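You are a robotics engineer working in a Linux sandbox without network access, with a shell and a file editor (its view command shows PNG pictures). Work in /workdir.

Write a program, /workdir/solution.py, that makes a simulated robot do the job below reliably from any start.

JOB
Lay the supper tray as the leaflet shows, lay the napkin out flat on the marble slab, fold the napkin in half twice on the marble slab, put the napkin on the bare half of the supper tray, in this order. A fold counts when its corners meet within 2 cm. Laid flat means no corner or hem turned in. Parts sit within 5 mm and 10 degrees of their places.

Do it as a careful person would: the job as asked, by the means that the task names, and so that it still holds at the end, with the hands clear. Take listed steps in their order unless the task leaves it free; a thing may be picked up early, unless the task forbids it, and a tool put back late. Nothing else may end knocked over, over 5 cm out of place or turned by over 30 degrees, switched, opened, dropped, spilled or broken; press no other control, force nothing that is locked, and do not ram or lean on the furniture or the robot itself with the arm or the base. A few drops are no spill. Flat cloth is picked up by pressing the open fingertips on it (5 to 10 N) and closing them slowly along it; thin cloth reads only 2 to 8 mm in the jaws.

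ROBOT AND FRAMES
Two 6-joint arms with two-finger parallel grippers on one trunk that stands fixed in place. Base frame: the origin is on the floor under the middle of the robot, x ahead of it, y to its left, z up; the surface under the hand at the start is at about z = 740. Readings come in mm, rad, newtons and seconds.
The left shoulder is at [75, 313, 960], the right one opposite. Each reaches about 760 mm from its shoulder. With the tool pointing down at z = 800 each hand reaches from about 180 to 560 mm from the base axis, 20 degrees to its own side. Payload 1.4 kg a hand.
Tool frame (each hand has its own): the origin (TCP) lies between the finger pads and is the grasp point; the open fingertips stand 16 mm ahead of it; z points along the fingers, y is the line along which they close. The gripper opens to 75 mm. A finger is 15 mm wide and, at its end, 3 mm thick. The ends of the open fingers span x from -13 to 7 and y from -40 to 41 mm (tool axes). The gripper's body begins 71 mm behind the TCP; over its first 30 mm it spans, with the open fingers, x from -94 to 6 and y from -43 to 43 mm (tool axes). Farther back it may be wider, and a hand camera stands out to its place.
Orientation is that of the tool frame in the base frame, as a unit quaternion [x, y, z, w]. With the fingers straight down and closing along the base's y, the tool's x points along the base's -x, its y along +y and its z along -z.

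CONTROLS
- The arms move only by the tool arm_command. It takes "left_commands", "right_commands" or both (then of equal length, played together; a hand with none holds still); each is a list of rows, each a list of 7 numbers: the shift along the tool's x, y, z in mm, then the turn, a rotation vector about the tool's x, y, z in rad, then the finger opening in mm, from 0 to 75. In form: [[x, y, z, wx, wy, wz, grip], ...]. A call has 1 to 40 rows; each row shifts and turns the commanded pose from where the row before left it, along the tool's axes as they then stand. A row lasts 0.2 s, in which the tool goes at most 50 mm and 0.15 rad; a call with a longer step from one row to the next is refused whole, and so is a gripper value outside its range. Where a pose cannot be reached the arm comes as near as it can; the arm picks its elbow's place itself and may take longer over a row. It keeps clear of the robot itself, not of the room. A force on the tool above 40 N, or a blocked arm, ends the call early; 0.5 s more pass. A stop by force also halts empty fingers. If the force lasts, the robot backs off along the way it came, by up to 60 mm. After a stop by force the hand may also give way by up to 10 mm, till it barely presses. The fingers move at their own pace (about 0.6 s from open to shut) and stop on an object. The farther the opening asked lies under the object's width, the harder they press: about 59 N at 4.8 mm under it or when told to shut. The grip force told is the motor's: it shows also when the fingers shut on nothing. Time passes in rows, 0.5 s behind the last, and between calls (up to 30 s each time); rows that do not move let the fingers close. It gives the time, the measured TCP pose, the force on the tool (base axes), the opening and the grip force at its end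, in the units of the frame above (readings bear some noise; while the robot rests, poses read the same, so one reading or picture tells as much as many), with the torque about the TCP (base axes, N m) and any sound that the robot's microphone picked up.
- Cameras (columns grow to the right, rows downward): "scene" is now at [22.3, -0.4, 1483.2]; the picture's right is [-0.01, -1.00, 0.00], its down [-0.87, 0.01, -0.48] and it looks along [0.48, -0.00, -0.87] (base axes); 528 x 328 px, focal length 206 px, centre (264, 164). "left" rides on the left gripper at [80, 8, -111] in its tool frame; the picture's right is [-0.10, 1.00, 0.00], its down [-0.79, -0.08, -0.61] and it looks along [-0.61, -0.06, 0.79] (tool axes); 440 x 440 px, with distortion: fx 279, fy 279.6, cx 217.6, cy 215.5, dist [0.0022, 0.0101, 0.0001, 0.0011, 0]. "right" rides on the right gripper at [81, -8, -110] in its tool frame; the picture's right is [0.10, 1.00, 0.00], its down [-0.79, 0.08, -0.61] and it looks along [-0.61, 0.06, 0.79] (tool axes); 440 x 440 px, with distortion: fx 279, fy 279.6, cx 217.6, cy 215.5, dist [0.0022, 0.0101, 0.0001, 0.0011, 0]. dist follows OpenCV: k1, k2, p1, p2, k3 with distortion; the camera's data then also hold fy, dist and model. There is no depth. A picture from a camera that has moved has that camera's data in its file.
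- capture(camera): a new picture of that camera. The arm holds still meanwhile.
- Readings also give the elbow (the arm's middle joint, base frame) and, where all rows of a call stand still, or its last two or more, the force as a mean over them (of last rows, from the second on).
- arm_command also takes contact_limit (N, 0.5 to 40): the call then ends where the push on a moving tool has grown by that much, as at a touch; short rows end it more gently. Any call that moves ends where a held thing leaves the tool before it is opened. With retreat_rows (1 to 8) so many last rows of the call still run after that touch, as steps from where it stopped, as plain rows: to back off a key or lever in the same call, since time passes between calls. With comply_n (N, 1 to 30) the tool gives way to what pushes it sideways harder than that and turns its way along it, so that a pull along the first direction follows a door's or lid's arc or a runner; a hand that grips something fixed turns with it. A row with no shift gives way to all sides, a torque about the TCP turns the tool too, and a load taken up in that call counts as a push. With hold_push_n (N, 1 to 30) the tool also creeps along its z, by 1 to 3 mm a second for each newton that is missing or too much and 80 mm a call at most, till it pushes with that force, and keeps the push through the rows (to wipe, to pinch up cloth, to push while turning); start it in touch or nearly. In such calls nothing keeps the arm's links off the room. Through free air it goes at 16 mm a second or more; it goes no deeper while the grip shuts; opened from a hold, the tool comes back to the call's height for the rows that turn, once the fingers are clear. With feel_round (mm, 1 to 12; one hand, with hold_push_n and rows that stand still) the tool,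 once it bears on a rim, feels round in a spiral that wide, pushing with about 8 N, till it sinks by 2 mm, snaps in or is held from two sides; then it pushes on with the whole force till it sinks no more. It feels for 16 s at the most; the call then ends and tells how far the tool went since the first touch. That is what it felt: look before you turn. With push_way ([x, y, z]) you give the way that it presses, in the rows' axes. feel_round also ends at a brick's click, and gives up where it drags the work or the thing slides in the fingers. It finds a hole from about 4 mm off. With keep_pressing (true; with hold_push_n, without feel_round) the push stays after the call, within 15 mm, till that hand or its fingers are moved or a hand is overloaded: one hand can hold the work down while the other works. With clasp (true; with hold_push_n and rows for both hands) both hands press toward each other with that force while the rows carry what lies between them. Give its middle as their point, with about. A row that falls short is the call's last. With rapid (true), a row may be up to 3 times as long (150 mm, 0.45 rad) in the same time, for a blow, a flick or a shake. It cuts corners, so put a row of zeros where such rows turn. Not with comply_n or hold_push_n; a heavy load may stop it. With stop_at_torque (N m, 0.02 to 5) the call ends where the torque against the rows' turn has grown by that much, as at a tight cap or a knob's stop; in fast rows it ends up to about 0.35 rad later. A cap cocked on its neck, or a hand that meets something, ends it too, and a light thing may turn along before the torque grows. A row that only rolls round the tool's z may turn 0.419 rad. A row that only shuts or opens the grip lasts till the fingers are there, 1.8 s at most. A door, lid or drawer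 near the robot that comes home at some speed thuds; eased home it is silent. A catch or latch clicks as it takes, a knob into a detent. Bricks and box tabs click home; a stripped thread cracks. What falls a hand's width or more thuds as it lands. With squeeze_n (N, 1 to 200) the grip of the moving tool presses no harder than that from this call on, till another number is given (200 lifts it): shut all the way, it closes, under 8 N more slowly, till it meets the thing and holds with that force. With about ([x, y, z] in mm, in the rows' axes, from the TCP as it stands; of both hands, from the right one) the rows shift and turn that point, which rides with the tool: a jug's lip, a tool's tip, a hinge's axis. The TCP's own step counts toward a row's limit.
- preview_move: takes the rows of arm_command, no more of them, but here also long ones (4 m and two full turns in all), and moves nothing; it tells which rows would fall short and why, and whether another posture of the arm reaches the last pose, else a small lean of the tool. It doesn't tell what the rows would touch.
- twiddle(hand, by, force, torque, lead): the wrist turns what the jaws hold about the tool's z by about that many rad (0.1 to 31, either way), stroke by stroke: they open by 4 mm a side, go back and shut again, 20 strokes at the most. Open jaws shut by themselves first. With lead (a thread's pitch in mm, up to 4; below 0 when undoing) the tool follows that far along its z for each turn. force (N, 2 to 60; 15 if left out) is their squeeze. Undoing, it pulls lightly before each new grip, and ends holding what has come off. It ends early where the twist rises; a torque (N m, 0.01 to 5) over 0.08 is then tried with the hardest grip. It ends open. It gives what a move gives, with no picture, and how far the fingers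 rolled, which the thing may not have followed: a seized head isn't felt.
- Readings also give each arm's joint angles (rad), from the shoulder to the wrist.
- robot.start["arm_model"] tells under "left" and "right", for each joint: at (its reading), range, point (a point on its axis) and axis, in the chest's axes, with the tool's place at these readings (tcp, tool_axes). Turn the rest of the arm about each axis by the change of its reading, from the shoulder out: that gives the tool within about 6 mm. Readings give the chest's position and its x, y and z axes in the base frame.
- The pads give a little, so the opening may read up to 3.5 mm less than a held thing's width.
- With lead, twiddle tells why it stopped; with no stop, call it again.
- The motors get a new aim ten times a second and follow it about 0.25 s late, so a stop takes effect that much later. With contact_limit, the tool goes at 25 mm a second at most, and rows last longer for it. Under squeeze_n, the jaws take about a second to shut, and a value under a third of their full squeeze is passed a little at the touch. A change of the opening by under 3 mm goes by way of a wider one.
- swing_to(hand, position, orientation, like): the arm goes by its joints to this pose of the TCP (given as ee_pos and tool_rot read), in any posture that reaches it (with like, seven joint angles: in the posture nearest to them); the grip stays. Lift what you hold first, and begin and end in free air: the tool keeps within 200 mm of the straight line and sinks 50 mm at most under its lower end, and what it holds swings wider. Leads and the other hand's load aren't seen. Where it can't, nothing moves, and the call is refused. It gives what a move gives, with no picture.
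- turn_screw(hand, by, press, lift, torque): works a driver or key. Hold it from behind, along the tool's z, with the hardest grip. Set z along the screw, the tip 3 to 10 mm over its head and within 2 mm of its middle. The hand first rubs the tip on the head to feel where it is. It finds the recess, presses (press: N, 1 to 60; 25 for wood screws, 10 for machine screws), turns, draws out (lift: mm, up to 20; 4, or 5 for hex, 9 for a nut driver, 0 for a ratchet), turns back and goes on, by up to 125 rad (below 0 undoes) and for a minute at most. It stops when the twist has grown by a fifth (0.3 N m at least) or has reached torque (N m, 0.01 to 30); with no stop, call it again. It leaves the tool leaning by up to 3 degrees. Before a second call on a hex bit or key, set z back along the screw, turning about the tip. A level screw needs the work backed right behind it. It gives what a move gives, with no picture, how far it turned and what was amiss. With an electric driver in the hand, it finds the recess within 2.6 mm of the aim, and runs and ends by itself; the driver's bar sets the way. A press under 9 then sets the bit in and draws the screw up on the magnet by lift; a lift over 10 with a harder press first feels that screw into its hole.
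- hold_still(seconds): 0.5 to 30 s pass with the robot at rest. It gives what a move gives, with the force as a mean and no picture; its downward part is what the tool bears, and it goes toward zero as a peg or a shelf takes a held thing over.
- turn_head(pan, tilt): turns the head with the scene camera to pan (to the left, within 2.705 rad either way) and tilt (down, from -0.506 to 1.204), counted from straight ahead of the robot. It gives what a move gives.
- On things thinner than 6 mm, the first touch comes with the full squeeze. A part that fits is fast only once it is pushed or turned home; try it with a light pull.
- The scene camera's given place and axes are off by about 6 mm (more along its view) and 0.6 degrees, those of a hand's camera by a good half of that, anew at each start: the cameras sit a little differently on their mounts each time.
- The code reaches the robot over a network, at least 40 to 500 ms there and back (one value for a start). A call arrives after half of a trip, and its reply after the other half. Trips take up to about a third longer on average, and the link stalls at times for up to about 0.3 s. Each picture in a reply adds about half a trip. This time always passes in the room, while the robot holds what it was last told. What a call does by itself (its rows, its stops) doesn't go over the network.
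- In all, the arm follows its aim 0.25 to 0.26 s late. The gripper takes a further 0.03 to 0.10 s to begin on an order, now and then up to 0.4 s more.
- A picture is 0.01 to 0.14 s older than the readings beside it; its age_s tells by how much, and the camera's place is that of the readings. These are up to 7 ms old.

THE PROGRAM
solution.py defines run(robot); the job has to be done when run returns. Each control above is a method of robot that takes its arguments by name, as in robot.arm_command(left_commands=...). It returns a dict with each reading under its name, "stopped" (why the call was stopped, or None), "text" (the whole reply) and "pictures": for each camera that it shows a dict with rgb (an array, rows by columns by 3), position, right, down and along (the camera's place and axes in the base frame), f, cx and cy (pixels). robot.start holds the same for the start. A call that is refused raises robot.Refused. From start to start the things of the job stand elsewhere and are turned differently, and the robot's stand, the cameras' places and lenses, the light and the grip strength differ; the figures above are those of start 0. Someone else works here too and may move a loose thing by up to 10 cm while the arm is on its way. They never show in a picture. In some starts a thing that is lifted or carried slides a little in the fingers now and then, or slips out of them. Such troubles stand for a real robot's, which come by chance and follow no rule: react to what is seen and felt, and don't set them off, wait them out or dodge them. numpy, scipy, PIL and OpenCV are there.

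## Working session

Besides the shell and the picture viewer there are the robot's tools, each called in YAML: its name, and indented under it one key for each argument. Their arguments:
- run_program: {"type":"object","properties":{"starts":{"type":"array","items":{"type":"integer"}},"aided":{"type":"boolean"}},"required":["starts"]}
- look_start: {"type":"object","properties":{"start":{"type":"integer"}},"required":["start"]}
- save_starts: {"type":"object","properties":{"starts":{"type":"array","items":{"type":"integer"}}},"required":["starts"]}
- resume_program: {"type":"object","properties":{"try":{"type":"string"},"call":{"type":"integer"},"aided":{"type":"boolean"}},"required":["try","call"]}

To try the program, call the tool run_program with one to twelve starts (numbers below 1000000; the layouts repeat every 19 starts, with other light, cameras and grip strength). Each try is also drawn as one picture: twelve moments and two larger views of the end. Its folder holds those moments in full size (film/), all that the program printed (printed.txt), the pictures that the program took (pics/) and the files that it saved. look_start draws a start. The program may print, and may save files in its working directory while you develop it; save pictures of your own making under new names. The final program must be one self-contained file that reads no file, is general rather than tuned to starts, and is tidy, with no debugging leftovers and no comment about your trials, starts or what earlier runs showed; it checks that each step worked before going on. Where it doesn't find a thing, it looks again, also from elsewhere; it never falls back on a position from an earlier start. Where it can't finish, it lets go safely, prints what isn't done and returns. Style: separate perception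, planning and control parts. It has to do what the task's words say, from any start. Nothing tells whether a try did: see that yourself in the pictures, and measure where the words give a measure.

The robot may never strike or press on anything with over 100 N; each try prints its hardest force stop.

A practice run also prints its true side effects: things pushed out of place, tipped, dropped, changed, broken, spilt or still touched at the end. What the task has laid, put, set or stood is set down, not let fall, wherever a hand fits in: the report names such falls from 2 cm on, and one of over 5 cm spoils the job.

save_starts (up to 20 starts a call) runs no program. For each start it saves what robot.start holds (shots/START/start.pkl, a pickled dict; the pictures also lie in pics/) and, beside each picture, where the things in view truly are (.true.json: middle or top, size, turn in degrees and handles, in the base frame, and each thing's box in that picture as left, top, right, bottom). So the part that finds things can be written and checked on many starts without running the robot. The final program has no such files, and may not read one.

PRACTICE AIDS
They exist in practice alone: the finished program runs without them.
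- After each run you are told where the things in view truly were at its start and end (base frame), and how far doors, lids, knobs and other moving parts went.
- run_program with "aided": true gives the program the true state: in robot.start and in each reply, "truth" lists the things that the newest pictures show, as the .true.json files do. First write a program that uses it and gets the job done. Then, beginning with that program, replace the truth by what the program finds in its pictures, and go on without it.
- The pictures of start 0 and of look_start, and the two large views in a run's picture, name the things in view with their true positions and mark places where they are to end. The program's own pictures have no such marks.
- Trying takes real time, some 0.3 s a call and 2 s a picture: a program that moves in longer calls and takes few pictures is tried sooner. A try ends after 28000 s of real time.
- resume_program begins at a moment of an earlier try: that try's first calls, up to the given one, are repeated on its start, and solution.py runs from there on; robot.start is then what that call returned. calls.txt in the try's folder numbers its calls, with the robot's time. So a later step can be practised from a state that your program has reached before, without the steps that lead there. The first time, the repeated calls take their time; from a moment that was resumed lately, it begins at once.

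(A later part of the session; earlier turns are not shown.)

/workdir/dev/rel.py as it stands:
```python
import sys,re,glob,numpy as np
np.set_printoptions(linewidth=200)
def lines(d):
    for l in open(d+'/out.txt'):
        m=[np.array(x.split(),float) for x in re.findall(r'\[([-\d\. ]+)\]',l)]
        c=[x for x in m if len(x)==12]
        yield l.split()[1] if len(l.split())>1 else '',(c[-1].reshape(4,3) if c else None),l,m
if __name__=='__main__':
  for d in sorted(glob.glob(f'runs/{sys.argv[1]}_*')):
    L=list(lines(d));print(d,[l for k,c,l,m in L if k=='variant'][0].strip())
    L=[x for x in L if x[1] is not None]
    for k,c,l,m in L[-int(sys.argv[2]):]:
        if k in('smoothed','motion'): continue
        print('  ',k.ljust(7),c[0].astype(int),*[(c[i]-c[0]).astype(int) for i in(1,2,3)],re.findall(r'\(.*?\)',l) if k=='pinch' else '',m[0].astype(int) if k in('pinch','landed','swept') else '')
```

```bash
cd /workdir; cat dev/p7_hands.py dev/p5_clothplan.py dev/p9z_job.py dev/x_full.py dev/x_cloth.py dev/x_base.py dev/x_hang.py
```

```text
# ======================================================================================
# Control: both arms among the things on the table
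# ======================================================================================

class Hands:
    """Both arms; they keep clear of each other and of the solids."""

    LOW_THINGS = Box([400, 0, TABLE_Z], [900, 1500, 40])    # a hand that travels stays above this

    def __init__(self, robot):
        self.robot = robot
        self.both = self.left, self.right = [Arm(robot, "left"), Arm(robot, "right")]
        self.solids = []

    def other(self, arm):
        return self.right if arm is self.left else self.left

    def obstacles(self, arms):
        return [*self.solids, *[arm_solid(a.model, a.q, a.opening) for a in self.both if a not in arms]]

    def room(self, arm, opening, alone=False):
        solids = [self.LOW_THINGS, *self.obstacles(self.both if alone else [arm])]
        return lambda q: arm_clearance(arm.model, q, opening, solids, arm.load)

    def travel(self, arm, q, grip=None, step=40, make_way=True):
        """Goes to motor angles through free air; the other arm makes way if it must."""
        opening = max(arm.opening, grip or 0)
        for _ in range(3):
            try:
                path = free_path(arm.model, arm.aim, q, self.room(arm, opening), step)
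            except Trouble:
                if not make_way:
                    raise
                self.park(self.other(arm))
                path = free_path(arm.model, arm.aim, q, self.room(arm, opening), step)
            if arm.follow(path, grip):
                return arm.learn()
            if arm.stopped:
                break
        raise Trouble("an arm was stopped on its way")

    def polar(self, arm, bearing, radius, z, roll=0, tilt=0):
        """Motor angles for a pose given from the arm's own base, in degrees."""
        bearing, roll, tilt = np.radians([bearing, roll, tilt])
        q, _ = arm.model.solve(at_height(arm.model.kin.base + radius * way(bearing), z), tool_axes(bearing + roll, tilt))
        return np.clip(q, arm.model.kin.low, arm.model.kin.high)

    def park(self, arm):
        q = self.polar(arm, 45 if arm is self.left else -20, 280, 975)
        if np.abs(q - arm.aim).max() > 0.02:
            self.travel(arm, q, make_way=False)

    def withdraw(self):
        """Opens both hands and takes them away from the work."""
        for arm in self.both:
            with suppress(Trouble, self.robot.Refused):
                arm.set_grip([min(arm.opening + 20, 75)] * 3)
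                self.park(arm)

    def look_at(self, arm, points, distance, grip=None, most=3):
        """Pictures that together show the points."""
        unseen, views = np.ones(len(points), bool), []
        opening = arm.opening if grip is None else grip
        example = View(self.robot.start["pictures"][arm.side], arm.model, arm.q, opening)
        while unseen.any() and len(views) < most:
            q, sees = plan_view(example, arm.aim, points, unseen, distance, self.room(arm, opening, alone=True))
            if not len(q) or not sees[0, unseen].any():
                break
            self.travel(arm, q[0], grip)
            views.append(arm.look())
            unseen &= ~sees[0]
        if not views:
            raise Trouble("a place can't be looked at")
        return views

    def nearer_first(self, point):
        return sorted(self.both, key=lambda arm: norm((point - arm.model.kin.base)[:2]))

    def look_over(self, low, high):
        """Pictures of the table within these bounds, each part by the nearer arm."""
        points, views = Grid(low, high, 50).points().reshape(-1, 3), []
        for arm, side in zip(self.both, (points[:, 1] >= 0, points[:, 1] < 0)):
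            if side.any():
                self.park(self.other(arm))
                views += self.look_at(arm, points[side], 380, 0, 7)
        return views

    def look_closely(self, point, screens):
        """Two pictures of a point from different sides."""
        views = []
        for arm in self.nearer_first(point):
            self.park(self.other(arm))
            while len(views) < 2:
                q = plan_close_view(arm.model, arm.aim, point, views, screens, self.room(arm, 75))
                if not len(q):
                    break
                self.travel(arm, q[0], 75)
                views.append(arm.look())
            if views:
                return views
        raise Trouble("a place can't be looked at")

    @staticmethod
    def move_straight(arm, pose, step):
        if not arm.follow(straight_path(arm.model, arm.aim, [pose], step)):
            raise Trouble("a hand was stopped")

    def shift(self, arms, offset, step):
        if not drive({arm: arm.line(offset, step) for arm in arms}):
            raise Trouble("a hand was stopped")

    def carry(self, arms, stations, step, grips=None):
        """Takes the fingertips through stations: a point and wanted axes for each hand."""
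        paths = plan_carry([a.model for a in arms], [a.aim for a in arms], stations, self.obstacles(arms), step)
        if not drive(dict(zip(arms, paths)), grips):
            raise Trouble("the napkin slipped, or a hand was stopped")

    def glide(self, arms, offsets, step, grips=None):
        self.carry(arms, [[(arm.tips() + offset, arm.axes()) for arm in arms] for offset in offsets], step, grips)

    def plan_touches(self, arms, wishes, track, weight=3.0):
        return plan_touches([arm.model for arm in arms], wishes, track, self.obstacles(self.both), weight)

    def rub(self, arms, plan, force):
        """Presses the fingertips down and takes them along a planned track."""
        stops, openings = plan
        grips = np.linspace(openings[0], openings[-1], int((np.ptp(openings) or 40) / 4) + 2)
        self.travel(arms[0], stops[0][0], grips[0])
        if len(arms) == 2:
            try:
                self.travel(arms[1], stops[1][0], grips[0], make_way=False)
            except Trouble:
                self.travel(arms[1], stops[1][0], grips[0])
                self.travel(arms[0], stops[0][0], grips[0], make_way=False)
        if not drive({arm: np.linspace(q[0], q[1], 4)[1:] for arm, q in zip(arms, stops)}):
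            raise Trouble("a hand was stopped")
        commands = {}
        for arm, q in zip(arms, stops):
            arm.settle(1.5, 2)
            down = arm.leading(np.linspace(q[1], q[2], 4)[1:])[:-2]
            along = arm.pressing(resample(q[2:], np.abs(openings - openings[0]) + np.arange(len(openings)) / 99, len(grips)), force)
            commands[arm] = down + [(down[-1] + along[0]) / 2] + along[:1] * 2 + along + along[-1:] * 3 + [q[-1]]
        if not drive(commands, np.r_[[grips[0]] * 6, grips], lead=False):
            raise Trouble("a hand was stopped")

    def pinch(self, arms, plan, force=8.0):
        """Gives where the fingertips hold the cloth, and their axes."""
        self.rub(arms, plan, force)
        self.shift(arms, 12 * UP, 6)
        if not all(arm.holds() for arm in arms):
            raise Trouble("the fingers closed on nothing")
        return at_height([arm.tips() for arm in arms], TABLE_Z), [arm.axes() for arm in arms]

    def let_go(self, arms, ahead, height=9.0, length=40.0, pull=0.0):
        """Pulls on, opens and sweeps the held hem forward with the hind finger, so that it falls flat."""
        held = [(at_height(arm.tips(), TABLE_Z + height + 13 * abs(arm.axes()[2, 1])), arm.axes()) for arm in arms]
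        for distances, grips in (([15], [0] * int(pull / 4) + [7, 14, 20, 26]), ([26, length], 26)):
            for arm in arms:
                arm.settle(2.5, 2)
            self.carry(arms, [[(point + (pull + d) * ahead, axes) for point, axes in held] for d in distances], 4, grips)
        self.glide(arms, [25 * UP, 60 * UP - 25 * ahead], 12)

    def let_slip(self, arms, ahead):
        """Opens while the hind finger stays where it is, and rises so that the held hem is tipped forward."""
        plog('landed', tp(arms), round(arms[0].axes()[2, 1], 2))  #D
        lean = abs(arms[0].axes()[2, 1])
        self.glide(arms, [18 * ahead + 15 * lean * UP], 3, [6, 12, 18, 24, 30])
        plog('opened')  #D
        clear = 20 * lean ** 3 * ahead
        self.glide(arms, [clear + 4 * ahead + 14 * (1 - lean ** 3) * UP, clear + 16 * ahead + 30 * UP, clear + 55 * UP], 8)
        plog('risen')  #D

    def smooth(self, arms, wishes, track=STROKE):
        """One fingertip pins the cloth while the other strokes away from it and lays over what stands up."""
        self.rub(arms, self.plan_touches(arms, [(*wish, None) for wish in wishes], track, 6), 5)
        self.glide(arms, [20 * UP, 55 * UP - 20 * wishes[0][1]], 12, max(track[-1, 3], 11))


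# ======================================================================================
# Planning: hands on the cloth
# ======================================================================================

PINCH_OPENING = 40.0


def pinch_track(opening=PINCH_OPENING, slide=13.0, dip=0.5):
    """A track has rows of: the hand's way ahead, its rise, the lean that lowers the hind finger, and the opening."""
    return np.array([[0, 0, dip / opening, opening], [slide, 0, dip / opening, 0]])


def shuffle_track(gap):
    """The front finger stands on a lower layer that shows by this gap; the hind one draws the top layer toward it."""
    opening, closing = gap + 12, gap + 6
    return np.array([[0, 0, 0, opening], [closing / 2, 0, 0, opening - closing]])


STROKE = np.array([[0, 0, 0.05, 0], [9, 0, 0.05, 10], [45, 0, 0.05, 70]])
SCOOP = np.array([[0, 0, 0.03, 0], [11, 0, 0.03, 17], [21, 6, 0.3, 38], [31, 6, 0.22, 55], [41, 1, 0.04, 73]])


def touch_options(model, point, ahead, later, track, solids, weight):
    """Costs and motor angles (hovering, just above, along the track) of the ways to touch at a point, best first.

    The fingers are to move along ahead. later is a place where they must be able to move along another heading,
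    that heading, and the cost of having to lean otherwise there."""
    pleat = heading(ahead) + np.pi / 2
    yaw, tilt = combinations(pleat + np.radians(np.arange(-180, 180, 7.5)), np.radians(np.arange(-20, 50, 5.0)))
    stops = np.vstack([track[0], track[0], track, track[-1]])
    stops[[0, 1, -1], 1] += 14
    axes = about(way(pleat + wrap(yaw - pleat, np.pi))[:, None], -stops[:, 2]) @ tool_axes(yaw, tilt)[:, None]
    places = point + stops[:, :2] @ [ahead, UP] - axes @ TIPS
    places[:, 0] -= 52 * axes[:, 0, :, 2]
    q, good = model.solve(places, axes)
    cost = np.abs(tilt) + tilt ** 2 + 0.15 * q[:, 1, 5] ** 2 + weight * np.abs(wrap(yaw - pleat, np.pi))
    if later is not None:
        place, later_yaw = later[0], yaw + later[1] - heading(ahead)
        then, reached = model.solve(place - tool_axes(later_yaw, tilt) @ TIPS, tool_axes(later_yaw, tilt))
        roll = wrap(later_yaw - model.kin.bearing(place))
        cost = cost + 4 * np.maximum(np.abs(roll) - 1.85, 0) + later[2] * ~(reached & (then[:, 2] > 0.75) & (tilt > -0.1))
    q, cost = q[good.all(1), :-1], cost[good.all(1)]
    room = np.min([arm_clearance(model, q[:, k], opening, solids) for k, opening in enumerate(stops[:-1, 3])], 0)
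    order = np.argsort(np.where(room > 3, cost, np.inf))[:(room > 3).sum()]
    return cost[order], q[order]


def best_together(models, options):
    """The cheapest of each arm's options such that the arms stay well apart; None if there is none."""
    if not all(len(cost) for cost, _ in options):
        return None
    if len(models) == 1:
        return [options[0][1][0]]
    coarse = np.r_[0, 1, 28:30, 30:39:2, 39:42, 44:55]
    (first, radii), (second, _) = [model.balls(q[:150], PINCH_OPENING, False) for model, (_, q) in zip(models, options)]
    first, second, radii = first[..., coarse, :], second[..., coarse, :], radii[coarse]
    costs = options[0][0][:150, None] + options[1][0][:150]
    order, best, choice = np.argsort(costs, axis=None), np.inf, None
    for start in range(0, len(order), 300):
        a, b = np.unravel_index(order[start:start + 300], costs.shape)
        if costs[a[0], b[0]] >= best:
            break
        spare = gap_between(first[a], radii, second[b], radii).min(1) - ARM_GAP
        total = costs[a, b] + np.where(spare > 6, np.maximum(30 - spare, 0) / 60, np.inf)
        if total.min() < best:
            best, choice = total.min(), [options[0][1][a[total.argmin()]], options[1][1][b[total.argmin()]]]
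    return choice


def plan_touches(models, wishes, track, solids, weight=3.0):
    """Each arm's motor angles, and the openings, for wishes of a point, a way ahead and a later need."""
    found = best_together(models, [touch_options(model, *wish, track, solids, weight) for model, wish in zip(models, wishes)])
    if not found:
        raise Trouble("the napkin can't be reached there")
    return found, track[:, 3]


def plan_carry(models, starts, stations, solids, step):
    """Paths that take the fingertips through stations (a point and wanted axes for each hand), leaning as needed."""
    twist, lean, aside = combinations(np.radians([-90, -60, -40, -25, -12, 0, 12, 25, 40, 60, 90]),
                                      np.radians(np.arange(-36, 79, 6)), np.radians([-30, -15, 0, 15, 30]))
    paths = [[q] for q in starts]
    for station in stations:
        options = []
        for model, path, (point, wanted) in zip(models, paths, station):
            place, before = model.pose(path[-1])
            bearing = model.kin.bearing(point)
            axes = about(way(bearing), aside) @ about(way(bearing - np.pi / 2), lean) @ about(UP, twist) @ wanted
            spin = turn_vector(before.T @ axes)
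            share = np.array([[1 / 3], [2 / 3], [1.0]])
            axes = before @ turn(spin[:, None] * share)
            tips = place + before @ TIPS
            q, good = model.solve(tips + (point - tips) * share - axes @ TIPS, axes)
            cost = 1.3 * np.abs(twist) + 0.6 * np.hypot(lean, aside) + 0.3 * norm(spin) + 2 * np.maximum(0.75 - q[:, -1, 2], 0)
            q, cost = q[good.all(1)], cost[good.all(1)]
            cost = cost + np.where(arm_clearance(model, q, PINCH_OPENING, solids).min(1) > 4, 0, np.inf)
            order = np.argsort(cost)[:np.isfinite(cost).sum()]
            options.append((cost[order], q[order]))
        found = best_together(models, options)
        if not found:
            P("carry", np.round(station[0][0]), [len(c) for c, _ in options])  #D
            raise Trouble("the napkin can't be carried there")
        ends = [q[-1] for q in found]
        lines = [np.array([path[-1], *straight_path(model, path[-1], [model.pose(end)], step)])
                 for model, path, end in zip(models, paths, ends)]
        for path, line in zip(paths, lines):
            path += list(resample(line, np.arange(len(line)), max(map(len, lines)))[1:])
    return [path[1:] for path in paths]


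# ======================================================================================
# The job as a whole
# ======================================================================================

# The first pictures: the hand's bearing, reach, height, roll, tilt and opening.
SURVEY = {"right": [(45, 300, 985, 0, 0, 75), (30, 400, 930, 60, 0, 75), (60, 380, 985, -20, 15, 0), (75, 380, 960, -70, 0, 75),
                    (55, 330, 930, 20, -8, 0), (15, 280, 985, 40, 0, 75), (0, 260, 985, 0, 0, 75)],
          "left": [(70, 250, 985, 0, 0, 0), (52, 370, 985, -10, 12, 0), (40, 390, 950, -75, 0, 75), (30, 250, 985, 0, 0, 0),
                   (15, 380, 985, 0, 15, 0), (-5, 400, 930, 70, 0, 75), (-25, 250, 985, 0, 0, 0), (-45, 400, 950, 50, 0, 75),
                   (-25, 340, 890, 0, -15, 75), (10, 330, 990, -60, 0, 75)]}


def survey(hands):
    """Looks over the table with both hands and calibrates the arms by these pictures."""
    calibration, views = Calibration([arm.model for arm in hands.both]), []
    hands.travel(hands.left, hands.polar(hands.left, *SURVEY["left"][0][:5]), 0)
    for arm in (hands.right, hands.left):
        own = []
        for *pose, opening in SURVEY[arm.side]:
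            hands.travel(arm, hands.polar(arm, *pose), opening)
            own.append(arm.look())
            calibration.add(own[-1])
        calibration.tips[arm.side] = find_fingertips([view for view in own if view.opening > 70])
        arm.model.white = find_white(own)
        views += own
    calibration.solve()
    table = Table(views)
    calibration.decks = [table.board, Box(table.tray.middle - 7 * UP, [160, 105, 4], table.tray.axes)]
    calibration.solve((2, 1.2, 0.8, 0.6, 0.6, 0.6))
    DEV.note('models', **{a.side: dict(errors=a.model.errors) for a in hands.both})  #D
    return Table(views), views


def run(robot):
    hands = Hands(robot)
    undone = ["lay the tray", "lay the napkin flat", "fold it twice", "put it on the tray", "check the tray"]
    try:
        table, views = survey(hands)
        tray_work = TrayWork(hands, table, views)
        tray_work.lay_all()
        undone.pop(0)
        napkin_work = NapkinWork(hands, table, tray_work.tray)
        napkin_work.lay_flat()
        undone.pop(0)
        napkin_work.fold_twice()
        undone.pop(0)
        tray_work.check_all()
        napkin_work.put_on(tray_work.tray)
        undone.pop(0)
        tray_work.check_all()
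    except (Trouble, robot.Refused) as trouble:
        print(f"Not done: {', '.join(undone)} ({trouble})")
    finally:
        hands.withdraw()
    finish(hands, tray_work)  #D

n=ticket()
NapkinWork.V=dict(fence=n%2,z2=(25,31)[n//2%2])
before(TrayWork,'lay_all',lambda s:P('variant',n))

def run(robot):
    H,W=setup(robot);P('variant',n);W.lay_flat();W.fold_twice();W.put_on(W.tray);quiet(H)

def P(*a):
    print(DEV.calls(),*a,file=open('out.txt','a'))
def begin(robot,resume=None):
    truth()
    if robot.start['time_s']<1:
        H=Hands(robot);H.table,H.views=survey(H);return H
    import pickle
    now=robot.start;Lg=pickle.load(open(f'/workdir/runs/{resume}/log.pkl','rb'));robot.start=Lg[0][2];H=Hands(robot)
    for p in robot.start['pictures'].values(): p['rgb']=cv2.imdecode(p['rgb'],1)
    for a in H.both:
        a.read(now);a.aim=a.q;a.grip=a.opening if a.opening>4 else 0.
        a.model.errors=[kw for n,kw,r in Lg if n=='note:models'][-1][a.side]['errors']
    for l in Lg[:40]: TR.update({t['name']:t for t in l[2].get('truth') or [] if t['name'] not in TR})
    return H
TR={}
def truth():
    TR.update({t['name']:t for t in DEV.truth or []});return TR
def ticket():
    import os
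    for n in range(99):
        try: os.mkdir(f'/workdir/tmp/lock{n}');return n
        except FileExistsError: pass
def cors(): return np.array(truth()['napkin']['own_corners'])
def plog(*t): P(*t,cors().ravel().astype(int)-[0,0,740]*4,truth()['napkin']['lies_open'],truth()['napkin']['top_z'])
def after(cls,name,f):
    old=getattr(cls,name)
    def new(s,*a,**k):
        r=old(s,*a,**k);f(s,r,*a);return r
    new.__name__=name;setattr(cls,name,new)
def quiet(H):
    try:
        for a,b in((H.left,20),(H.right,0)): H.travel(a,H.polar(a,b,430,1250,0,120))
    except Exception as e: P('quiet',e)
def yaw_of(x): return int(np.degrees(wrap(heading(x.axes()[:,1])-np.pi/2)))
def tp(arms): return np.array([a.tips()+a.miss()-[0,0,740] for a in arms]).ravel().round().astype(int)
def before(cls,name,f):
    old=getattr(cls,name)
    def new(s,*a,**k):
        f(s,*a);return old(s,*a,**k)
    new.__name__=name;setattr(cls,name,new)
after(Hands,'pinch',lambda s,r,arms,*a:plog('pinch',[(float(x.opening),yaw_of(x),int(np.degrees(np.arcsin(-x.pose()[1][2,0])))) for x in arms],tp(arms)))
def looked(s,r,*a):
    DEV.note('napkin',count=len(s.views),slab=a[0] if a and a[0] is not None else s.middle);plog('LOOK',round(r.area/288**2,2),r.sides().astype(int),r.weave.count,np.round(r.dents()).ravel().astype(int) if r.weave.is_whole() else '');r.true=cors()
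after(NapkinWork,'look',looked)
before(Hands,'let_go',lambda s,arms,*a:plog('landed',tp(arms),[yaw_of(a) for a in arms],np.round([a.miss() for a in arms]).ravel()))
before(Hands,'glide',lambda s,arms,o,*a:plog('swept',tp(arms)) if o[0][2]==25 else 0)
after(Hands,'smooth',lambda s,r,*a:plog('smoothed'))
def watched(N,motions,goals,arms):
    o=[]
    for g,(R,t) in zip(goals,motions):
        k=norm(N.true-g).argmin();o+=list((R@N.true[k]+t-cors()[k])[:2])
    plog('watch',np.round(o).astype(int),tp(arms))
NM=dict(cup='pudding cup',bottle='cream bottle',shaker='cinnamon shaker',spoon='pudding spoon')
def tc(item):
    t=truth()[NM[item.name]];return np.array(t['centre'])+(0 if item.stands else 28.5*way(np.radians(t['yaw'])))
def ie(item,pose): return f"err {pose[0]-tc(item)} tilt {np.degrees(np.arccos(pose[1][2,2])):.0f}/{truth()[NM[item.name]]['tilt']}"
def ts(item):
    t=truth()['supper tray'];return (tc(item)-t['centre'])@about(UP,np.radians(t['yaw']+90))+[0,0,12]-item.seat
def se(item,target): return f"seen {item.pose[0]-target[0]} true {ts(item)}"

def side(H,c):
    try:
        q=plan_close_view(H.left.model,H.left.aim,c,[],[],H.room(H.left,75));H.travel(H.left,q[0],75);H.left.look()
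    except Exception as e: P('side',e)
def setup(robot,resume=None):
    H=begin(robot,resume)
    if not hasattr(H,'table'):
        T=truth();t=np.array(T['supper tray']['centre']);tb=H.table=Table.__new__(Table);B=Box
        tb.tray=B(t,[170,115,11]);tb.slab=B(t+[15,330,-12],[200,200,0]);tb.board=B(at_height(T['serving board']['centre'],745),[135,80,5],about(UP,np.radians(T['serving board']['yaw']+90)));tb.leaflet=B(t+[350,330,120],[148,210,1],about([0,1,0],-1.1));tb.wall=B(t+[0,1125,0],[2000,200,2000]);tb.unknown=B(t-[0,830,0],[600,500,160])
    items=make_items();tray=Tray(H.table.tray,items)
    H.solids=[i.solid(tray.seat(i)) for i in items]+tray.solids()+H.table.solids()
    return H,NapkinWork(H,H.table,tray)
after(NapkinWork,'lay_flat',lambda *a:P('STAGE flat'))
def finish(H,W):
    for it in W.items: P('END',it.name,ts(it),truth()[NM[it.name]]['tilt'],truth()[NM[it.name]]['yaw'])
    quiet(H)

n=ticket()
NapkinWork.even_up=lambda *a:0
def rehang(s,kind,bite,dip,full):
    hands,N=s.hands,s.napkin
    arms=hands.both if kind=='two' else [hands.left]
    P('REHANG',kind,bite,dip,full)
    if kind=='corner':
        fr=N.frame();inward=unit(fr[2]-fr[0]);hems=[(fr[0],inward)];L=175
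    else:
        hems=[N.hem_point(*t) for t in ([(3,0,18),(0,3,18)] if kind=='two' else [(0,1,kind)])];inward=unit(sum(h[1] for h in hems));L=120
    wishes=[(p+(bite/2-8)*i,i,None) for p,i in hems]
    starts,held=hands.pinch(arms,hands.plan_touches(arms,wishes,pinch_track(bite+16,bite/2+4,dip)),9)
    ends=starts+TAUT*np.linspace(1,-1,len(arms))[:,None]*(len(arms)-1)*np.cross(UP,inward)
    go=lambda *path:hands.carry(arms,[[(e+d*inward+z*UP,a) for e,a in zip(ends,held)] for d,z in path],12)
    if full: go((0,25),(25,.7*L),(.7*L,L+30),(L+40,L+30))
    else: go((0,25),(20,.55*L),(.45*L,.8*L))
    arms[0].look();plog('hung',tp(arms))
    if full: go((L+38,L+8),(L-23,L-16),(L/2-10,L/2),(0,12))
    else: go((.25*L,.6*L),(-25,12))
    hands.let_go(arms,-inward,12 if kind=='two' else 17,34)
    s.look(N.middle,(95,165 if kind=='two' else 95));P('STAGE hang')
def run(robot):
    H,W=setup(robot);P('variant',n)
    def until(step,k):
        for _ in range(3):
            if W.attempt(step): return
            W.look(W.napkin.middle)
    try:
        W.lay_flat();until(W.fold_away,1)
        if n%2:
            for k in range(3):
                if np.abs(W.napkin.sides()-[146,288,146,288]).max()<35: until(lambda:rehang(W,'two',*[(22,1.5,1),(30,1.5,1),(26,1.5,0)][(n//2+k)%3]),1)
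        if np.abs(W.napkin.sides()-[146,288,146,288]).max()<25:
            until(W.fold_leftward,2)
            for k in range(2 if n%2 else 4):
                if np.abs(W.napkin.sides()-146).max()<35: until(lambda:rehang(W,*[(72,26,2.5,1),('corner',40,2.5,1),(72,36,2.5,1),(85,31,2.5,0)][(n//2+k)%4]),2)
    finally: quiet(H)
```

```bash
cd /workdir; cat dev/p3_napkin.py dev/p6_control.py; cat dev/st.py
```

```text
# ======================================================================================
# Perception: the napkin
# ======================================================================================

NAPKIN_SIDE = 288.0
CHECKS, CHECK_PITCH = 12, 23.3      # whole dark checks along a side, and their spacing


class Napkin:
    """The napkin's outline from above, and its four outermost corners, anticlockwise from the near right one."""

    def __init__(self, views, middle, tray, reach=260):
        grid = Grid(middle - reach, middle + reach)
        points = grid.points(middle[2] + 3)
        red, seen = mosaic(views, points, lambda view: view.redness)
        red = seen * (red - np.median(red[seen & (np.abs(red) < 0.12)]))
        self.tray = tray
        cloth = self.cover(views, red, points, 1)
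        outlines = cv2.findContours(cloth, cv2.RETR_EXTERNAL, cv2.CHAIN_APPROX_NONE)[0]
        outline = max(outlines, key=cv2.contourArea, default=None)
        if outline is None or cv2.contourArea(outline) < 5000:
            raise Trouble("the napkin is not in view")
        self.grid, self.area, self.pattern = grid, cv2.contourArea(outline), blur(cloth_shade(red), 1.5)
        self.looks = cloth_looks(red, cloth, 1)
        self.all_seen = cv2.erode(np.uint8(seen), disc(4))[outline[:, 0, 1], outline[:, 0, 0]].mean() > 0.94
        self.outline = at_height(grid.place(outline[:, 0]), TABLE_Z)
        self.hull = at_height(grid.place(cv2.convexHull(outline)[:, 0]), TABLE_Z)
        self.corners = widest_four(self.hull)
        self.middle = self.corners.mean(0)
        self.weave = Weave(grid, red, self.frame())

    def cover(self, views, red, points, step):
        """1 where the napkin lies, on a grid of that step. The tray is as red as its stripes, but more yellow."""
        yellow, _ = mosaic(views, points, lambda view: view.warmth - view.redness - view.model.white @ [1, -1])
        tray = (self.tray.distance(points) < 14) & (yellow > 0.22)
        cloth = np.uint8(red > np.where(tray, 0.55, 0.1)) & cv2.dilate(np.uint8(red > 0.6), disc(22 // step))
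        return cv2.morphologyEx(cv2.erode(cloth, disc(1 // step)), cv2.MORPH_CLOSE, disc(12 // step))

    def box(self):
        return Box((self.hull.min(0) + self.hull.max(0)) / 2, np.ptp(self.hull, axis=0) / 2 + [-10, -10, 55])

    def edge(self, start, end, low, high):
        """A point and the direction of the outline between low and high mm along the way from start to end."""
        ahead = unit(end - start)
        inward = np.cross(UP, ahead) * np.sign(np.cross(ahead, self.middle - start)[2])
        along, across = (self.outline - start) @ ahead, (self.outline - start) @ inward
        stops = np.linspace(low, high, 24)
        depth = np.array([across[np.abs(along - stop) < 4].min(initial=99) for stop in stops])
        slope = np.median((depth[12:] - depth[:12]) / (stops[12] - stops[0]))
        return start + np.median(depth - slope * stops) * inward, unit(ahead + slope * inward)

    def frame(self):
        """Where the corners would be if the four sides ran straight on."""
        sides = zip(self.corners, np.roll(self.corners, -1, 0))
        lines = [self.edge(a, b, 0.08 * norm(b - a), 0.92 * norm(b - a)) for a, b in sides]
        return np.array([crossing(*lines[k - 1], *lines[k]) for k in range(4)])

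    def hem_point(self, corner, toward, distance):
        """The point of the edge at that distance from a corner, and the way inward there."""
        if self.weave.is_whole():
            return self.weave.hem_point(corner, toward, distance)
        start, end, other = self.corners[[corner, toward, (2 * corner - toward) % 4]]
        point, ahead = self.edge(start, end, max(distance - 25, 4), distance + 35)
        meeting = crossing(point, ahead, *self.edge(start, other, 4, 40))
        inward = np.cross(UP, ahead) * np.sign(np.cross(end - start, self.middle - start)[2])
        return point + (distance + np.clip((meeting - point) @ ahead, -6, 6)) * ahead, inward

    def dents(self):
        """How far the outline stays from each corner of the weave, and from each of its hems."""
        rim = np.array([[self.weave.place(at) for at in row] for row in np.linspace(self.weave.corners, np.roll(self.weave.corners, -1, 0), 13)])
        gaps = norm(rim[:, :, None] - self.outline).min(-1)
        return gaps[0], gaps[2:-2].max(0)

    def sides(self):
        frame = self.frame()
        return norm(np.roll(frame, -1, 0) - frame)

    def is_spread(self):
        return self.weave.is_whole() and self.dents()[1].max() < 14 and self.sides()[0] > 275

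    def evenness(self, corner, *distances):
        """How plainly the checks show on the way in from a corner: about 0.45 where the cloth is smooth."""
        frame = self.frame()
        ways = unit(frame[[(corner + 1) % 4, corner - 1]] - frame[corner])
        patch = Grid([-24, -24], [24, 24]).points(0).reshape(-1, 3)
        shades = sample(self.pattern, self.grid.pixel(frame[corner] + np.outer(distances, unit(ways.sum(0)))[:, None] + patch))
        shades = unit(shades - shades.mean(1, keepdims=True)) / len(patch) ** 0.5
        return np.abs(shades @ np.exp(2j * np.pi * patch @ self.weave.ways.T / CHECK_PITCH ** 2)).min()

    def is_folded(self, times):
        wanted = np.tile([NAPKIN_SIDE / 2, NAPKIN_SIDE / times], 2) + 2
        return np.abs(self.sides() - wanted).max() < 20 and min(self.evenness(corner, 65, 85) for corner in (times, 2)) > 0.2

    def shortfall(self, corner, toward, flat, times):
        """How far the top layer stays inside the outline beside a corner, the outline's point there, and the way inward.

        flat is the weave as it was before the napkin was folded so many times."""
        hems = flat.corners[3 * corner - 3] * [-1, 1] if times == 1 else flat.corners[1] * [1, -1]
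        expected = self.weave.number(self.frame().mean(0)) + [2.95, 2.9 if times == 2 else 6.2 * (2 * corner - 3)]
        number = hems + np.round(expected - hems) + unit(flat.corners[toward] - flat.corners[corner])
        point, inward = self.hem_point(corner, toward, CHECK_PITCH + 4)
        return (self.weave.place(number) - point) @ inward, point, inward

    def still_lies(self, view, corner):
        """Whether the view shows cloth where that corner lay."""
        patch = self.frame()[corner] + 30 * unit(self.middle - self.frame()[corner])
        red, seen = mosaic([view], Grid(patch - 20, patch + 20, 2).points(), lambda view: view.redness)
        return seen.mean() > 0.3 and (red[seen] > 0.5).mean() > 0.1

    def glimpse(self, view, ahead, spin, shift):
        """Points on and around the cloth that a hand sees ahead of it, moved back by a motion, and their shades."""
        points = self.grid.points(TABLE_Z + 3)[::2, ::2]
        now = points @ spin.T + shift
        red, seen = mosaic([view], now, lambda view: view.redness)
        red = seen * (red - np.median(view.redness[(view.clear > 0) & (np.abs(view.redness) < 0.12)]))
        seen = cv2.erode(np.uint8(seen), disc(3)) & cv2.dilate(np.uint8(self.looks[::2, ::2] > 1), disc(20)) > 0
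        seen &= ((now - view.tool[0] - view.tool[1] @ TIPS) @ ahead > 12) & (norm(now - view.place) < 1.9 * (view.place[2] - TABLE_Z))
        some = slice(None, None, seen.sum() // 600 + 1)
        return points[seen][some], cloth_looks(red, self.cover([view], red, now, 2), 2)[seen][some]

    def misfit(self, places, shades, pivot, tried):
        """How ill the shades fit under each tried motion: a shift in x and y, and a turn about the pivot."""
        fits = []
        for part in np.array_split(tried, 16):
            before = (places - pivot - at_height(part, 0)[:, None]) @ about(UP, part[:, 2]) + pivot
            fits.append(np.abs(sample(self.looks, self.grid.pixel(before)) - shades).mean(1))
        return np.concatenate(fits) + 0.02 * ((tried / [30, 30, 0.1]) ** 2).sum(1)

    def motion(self, views, ahead, spin, shift, reach=11):
        """Renews the turn and shift that the cloth has made, by its checks and its edge, within reach of the known one."""
        glimpses = [self.glimpse(view, ahead, spin, shift) for view in views]
        glimpses = [(places, shades) for places, shades in glimpses if len(places) > 240]
        if not glimpses:
            return spin, shift
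        pivot, best = np.vstack([places for places, _ in glimpses]).mean(0), np.zeros(3)
        for steps, count in (([3.6, 3.6, 0.015 + reach / 3000], int(reach / 3.6)), ([0.6, 0.6, 0.005], 3)):
            tried = best + np.array(combinations(*[np.arange(-n, n + 1) for n in (count, count, 4)])).T * steps
            best = tried[sum(self.misfit(*glimpse, pivot, tried) for glimpse in glimpses).argmin()]
        more = about(UP, best[2])
        return spin @ more, shift + spin @ (pivot + at_height(best, 0) - more @ pivot)


class Weave:
    """The whole dark checks of the top layer, numbered away from the robot and to the left."""

    def __init__(self, grid, red, frame):
        soft = blur(np.minimum(red, 0.7), 3)
        points = at_height(grid.place(np.argwhere((soft == cv2.dilate(soft, disc(7))) & (soft > 0.42))[:, ::-1]), TABLE_Z)
        if not len(points):
            raise Trouble("the napkin's checks are not in view")
        ways = self.ways = CHECK_PITCH * unit([frame[1] + frame[2] - frame[0] - frame[3], frame[2] + frame[3] - frame[0] - frame[1]])
        reached = [norm(points - frame.mean(0)).argmin()]
        numbers = [np.zeros(2)]
        for check, number in zip(reached, numbers):
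            for step in np.vstack([np.eye(2), -np.eye(2)]):
                misses = norm(points - points[check] - step @ ways)
                if misses.min() < 6 and misses.argmin() not in reached:
                    reached.append(misses.argmin())
                    numbers.append(number + step)
        self.points, self.numbers = points[reached], np.array(numbers)
        self.numbers -= [max(range(1 - CHECKS, 1), key=lambda first: ((line >= first) & (line < first + CHECKS)).sum())
                         for line in self.numbers.T]
        self.count = ((self.numbers >= 0) & (self.numbers < CHECKS)).all(1).sum()
        (near, far), (right, left) = [self.hems(grid, soft, axis) for axis in (0, 1)]
        self.corners = np.array([[near, right], [far, right], [far, left], [near, left]])

    def hems(self, grid, soft, axis):
        """The numbers of two opposite hems: one lies half a pitch out, the other runs through a further row of checks."""
        low, high = [sample(soft, grid.pixel([self.place(np.roll([row, along], axis)) for along in range(CHECKS)])).mean()
                     for row in (-0.85, CHECKS - 0.15)]
        return (-0.95, CHECKS - 0.5) if low > high else (-0.5, CHECKS - 0.05)

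    def is_whole(self):
        return self.count > CHECKS * (CHECKS - 1) + 4

    def number(self, point):
        return self.numbers[0] + self.ways @ (point - self.points[0]) / CHECK_PITCH ** 2

    def place(self, number):
        """Where the cloth at these numbers would lie if it ran on flat from the inner checks nearby."""
        offsets = self.numbers - number
        far = norm(offsets) + 9 * ((self.numbers < 1) | (self.numbers > CHECKS - 2)).any(1)
        weights = np.exp(-(far - far.min()) ** 2 / 8)[:, None]
        return np.linalg.lstsq(np.c_[offsets, 1 + 0 * far] * weights, self.points * weights, rcond=None)[0][2]

    def hem_point(self, corner, toward, distance):
        along = unit(self.corners[toward] - self.corners[corner])
        point, further = [self.place(self.corners[corner] + along * (distance / CHECK_PITCH + more)) for more in (0, 3)]
        return point, np.cross(UP, unit(further - point)) * (1 if toward == (corner + 1) % 4 else -1)


def cloth_shade(redness):
    """0 on the marble, 0.4 on the napkin's pink stripes and 1 on its dark checks."""
    return np.interp(redness, [0.03, 0.14, 0.7], [0, 0.4, 1])


def cloth_looks(redness, cover, step):
    """The shade, raised all over the napkin so that its edge counts for more than its checks."""
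    return blur(cover * (1.5 + cloth_shade(redness)), 1.5 / step)


def crossing(first, first_way, second, second_way):
    sine = np.cross(first_way, second_way)[2]
    return first + first_way * np.cross(second - first, second_way)[2] / (sine if abs(sine) > 0.05 else np.inf)


def widest_four(hull):
    """The four points of a convex outline that span the largest area."""
    height = np.cross((hull[None] - hull[:, None])[:, :, None], (hull[None] - hull[:, None])[:, None])[..., 2]
    a, c = np.unravel_index((height.max(2) - height.min(2)).argmax(), height.shape[:2])
    corners = hull[[a, height[a, c].argmin(), c, height[a, c].argmax()]]
    return np.roll(corners, -corners.sum(1).argmin(), 0)


# ======================================================================================
# Control: one arm
# ======================================================================================

class Arm:
    """Moves one arm along paths of motor angles, making up for the joints' friction."""

    STIFFNESS = np.array([80.0, 80, 80, 12, 10, 10])    # N m per rad

    def __init__(self, robot, side):
        self.robot, self.side, self.model = robot, side, ArmModel(robot.start, side)
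        self.wear = np.ones(6)      # this arm's friction as a share of the usual one
        self.q, self.lag, self.sense = self.model.kin.at, np.zeros(6), np.zeros(6)
        self.commanded, self.grip, self.load, self.weight = None, 75.0, None, 0.0
        self.read(robot.start)
        self.aim = self.q

    def read(self, reply, path=()):
        for q in [*path, np.array(reply[f"{self.side}_joint angles"])[JOINTS]]:
            self.lag, self.q = np.clip(self.lag + q - self.q, -ArmModel.BACKLASH, ArmModel.BACKLASH), q
        self.opening = reply[f"{self.side}_opening"]
        self.force = np.array(reply.get(f"{self.side}_mean force", reply[f"{self.side}_wrist_force"]))
        self.stopped = reply.get("stopped")

    def pose(self):
        return self.model.pose(self.q - self.lag)

    def tips(self):
        """Where the fingertips are meant to be."""
        place, axes = self.model.pose(self.aim)
        return place + axes @ TIPS

    def holds(self):
        return self.grip == 0 and self.opening > 0.95

    def miss(self):
        return self.pose()[0] - self.model.pose(self.aim)[0]

    def axes(self):
        return self.model.pose(self.aim)[1]

    def line(self, offset, step):
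        place, axes = self.model.pose(self.aim)
        return straight_path(self.model, self.aim, [(place + offset, axes)], step)

    def trailing(self, q):
        """How far each joint trails its command by friction, and how far it sags; both grow with the reach."""
        place, axes, points, joint_axes = self.model.kin.chain(q)
        links = np.diff([*points[1:4], place + axes @ [-35, 0, -110]], axis=0)
        levers = np.r_[1, links @ way(self.model.kin.bearing(points[3])) / 300]
        friction = [0.45, levers @ [0.78, 1.06, 0.46, 0.77], levers @ [0.44, 0, 0.76, 0.4], 1.24, 1.17, 0.98]
        sag = np.radians([0, levers @ [0.3, 0.2, -0.16, -0.42], 0.2, 0, 0, 0])
        sag += np.cross(joint_axes, (place - points) / 1000) @ (-self.weight * UP) / self.STIFFNESS
        return self.wear * np.radians(np.maximum(friction, 0.4)), sag

    def pressing(self, path, force):
        """Commands under which the fingertips slide along a path and press down with that force."""
        commands, moved = [], np.zeros(6)
        for before, q in zip([path[0], *path], path):
            place, axes, points, joint_axes = self.model.chain(q)
            bend = np.cross(joint_axes, (place + axes @ TIPS - points) / 1000) @ (-force * UP) / self.STIFFNESS
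            friction, moved = self.trailing(q)[0], np.clip(moved + (q - before) / 0.006, -2, 2)
            sense = np.clip(np.clip(2 * bend / friction, -1, 1) * [0, 1, 1, 1, 1, 0] + moved, -1, 1)
            commands.append(q + bend + 0.75 * sense * friction)
        return commands

    def look(self):
        picture = self.robot.capture(camera=self.side)["pictures"][self.side]
        return View(picture, self.model, self.q - self.lag, self.opening)

    def sync(self):
        """Sets the commanded pose, which is unknown at the start and after a stop, to the measured one."""
        kin = self.model.kin
        self.aim = np.clip(self.q, kin.low, kin.high)
        place, axes = self.commanded = kin.pose(self.aim)
        try:
            self.read(self.robot.swing_to(hand=self.side, position=place.tolist(),
                                          orientation=Rotation.from_matrix(axes).as_quat().tolist(),
                                          like=np.insert(self.aim, 2, 0.0).tolist()))
            return True
        except self.robot.Refused:
            return False

    def rows(self, commands, grips):
        rows = []
        for q, grip in zip(commands, grips):
            (start, start_axes), (end, end_axes) = self.commanded, self.model.kin.pose(q)
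            spin = turn_vector(start_axes.T @ end_axes)
            count = int(max(np.linalg.norm(end - start) / 49, np.linalg.norm(spin) / 0.147)) + 1
            for step in range(count):
                shift = (start_axes @ turn(spin * step / count)).T @ (end - start) / count
                rows.append([*shift.tolist(), *(spin / count).tolist(), float(grip)])
            self.commanded = end, end_axes
        return rows

    def leading(self, path):
        """Commands for a path: each joint's command leads by its friction, and rests at the end."""
        commands, self.sense = [], np.zeros(6)
        for before, q in zip([self.q - self.lag, *path], path):
            self.sense = np.clip(self.sense + (q - before) / 0.003, -1, 1)
            friction, sag = self.trailing(q)
            commands.append(q - sag + self.sense * (0.92 * friction + ArmModel.BACKLASH))
        return commands + [commands[-1], path[-1] - sag]

    def learn(self):
        """After a move through free air: what the joints fell short by tells of their friction."""
        short = self.sense * (self.aim - self.q + self.lag) / self.trailing(self.q)[0] - 0.08 * np.abs(self.sense)
        self.wear = np.clip(self.wear + 0.06 * np.clip(short, -0.3, 0.3), 0.6, 1.5)

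    def send(self, commands, grips=None, **options):
        return drive({self: commands}, grips, lead=False, **options)

    def set_grip(self, openings):
        """Moves the fingers through these openings while the arm stands still."""
        self.grip = float(openings[-1])
        self.read(self.robot.arm_command(**{f"{self.side}_commands": [[0.0] * 6 + [float(o)] for o in openings]}))
        if self.stopped:
            self.commanded, self.aim = None, self.q

    def follow(self, path, grips=None, **options):
        return drive({self: path}, grips, **options)

    def settle(self, tolerance=1.2, tries=4):
        """Nudges the joints until the hand is at its aim."""
        self.nudge(lambda q: self.aim if norm(self.miss()) > tolerance else None, tries)

    def steer(self, point, goal):
        """Nudges the wrist alone until a point, given in the tool's axes, is right above the goal."""
        def wanted(q):
            place, axes, points, joint_axes = self.model.chain(q)
            place = place + axes @ point
            turns = np.linalg.solve(np.cross(joint_axes, place - points)[3:5, :2].T, (goal - place)[:2])
            return q + np.r_[0, 0, 0, np.clip(turns, -0.04, 0.04), 0] if norm((goal - place)[:2]) > 0.7 else None

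        self.nudge(wanted, 5)
        self.aim = self.q - self.lag

    def nudge(self, wanted, tries):
        """Gives the joints short pushes toward wanted(q), harder ones where they stick, until that is None."""
        lead, (friction, sag), aim = np.full(6, 0.85), self.trailing(self.aim), self.aim
        for _ in range(tries):
            before, goal = self.q, wanted(self.q - self.lag)
            if goal is None:
                break
            miss = goal - self.q + self.lag
            side = np.sign(miss) * (np.abs(miss) > [0.0012, 0.0012, 0.0015, 0.0015, 0.002, 0.008])
            self.send([goal - sag + side * (lead * friction + ArmModel.BACKLASH)] * 2 + [goal - sag])
            self.aim, left = aim, (goal - self.q + self.lag) * side
            lead = np.clip(lead + np.where(np.abs(self.q - before) < 0.0012, 0.17 * np.abs(side), left / friction), 0.3, 2)


def drive(paths, grips=None, lead=True, **options):
    """Plays equally long paths on one arm or both; tells whether they ran to their end."""
    rows, known = {}, {}
    for arm, path in paths.items():
        known[arm] = arm.commanded is not None or arm.sync()
        commands = np.clip(arm.leading(path) if lead else path, arm.model.kin.low, arm.model.kin.high)
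        openings = np.atleast_1d(arm.grip if grips is None else grips)
        rows[arm] = arm.rows(commands, np.pad(openings, (0, len(commands) - len(openings)), "edge"))
        arm.grip, arm.aim = float(openings[-1]), path[-1]
    length = max(map(len, rows.values()))
    for arm in rows:
        rows[arm] += [[0.0] * 6 + [arm.grip]] * (length - len(rows[arm]))
    done = True
    for first in range(0, length, 40):
        reply = arm.robot.arm_command(**{f"{a.side}_commands": rows[a][first:first + 40] for a in rows}, **options)
        for arm, path in paths.items():
            arm.read(reply, path[:-1] if lead else ())
            if reply["stopped"] or "hand out of reach" in reply["text"]:
                arm.aim, known[arm], done = arm.q, False, False
        if not done:
            break
    for arm in paths:
        if not known[arm]:
            arm.commanded = None
    return done
import sys,re,glob,numpy as np;sys.path.insert(0,'/workdir/dev')
from rel import lines
f=lambda v:'('+','.join(str(int(x)) for x in v)+')'
R=[]
for d in glob.glob(f'runs/{sys.argv[1]}_*'):
    L=list(lines(d));v=([int(l.split()[-1]) for k,c,l,m in L if k=='variant']+[0])[0];o=f'v{v} {d[14:]}:';flat=False
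    for k,c,l,m in L:
        if c is not None: C=c
        if k=='LOOK' and not flat: o+=' '+l.split()[-2]
        if k=='TROUBLE': o+=' !'+l.split('TROUBLE')[1].strip()[:28]
        if k=='pinch' and flat: o+=' p'+'/'.join(re.findall(r'\((.*?),',l))
        if k=='STAGE':
            s=l.split()[2]
            if s=='flat':
                flat=True;m_=C.mean(0);a=np.arctan2(*(C-m_)[:,1::-1].T)%(2*np.pi);I=np.argsort(a);o+=' z'+f(C[I,2])+'\n    '
                continue
            c=C[I]
            if s=='fold1': o+=f' F1 {f(c[1]-c[0])}{f(c[2]-c[3])}'
            else: o+=f' {s} '+''.join(f(c[i,:2]-c[0,:2]) for i in(1,2,3))+f'={np.linalg.norm(c[:,None]-c,axis=2).max():.0f}'
    R.append((v,o))
for v,o in sorted(R): print(o)
```

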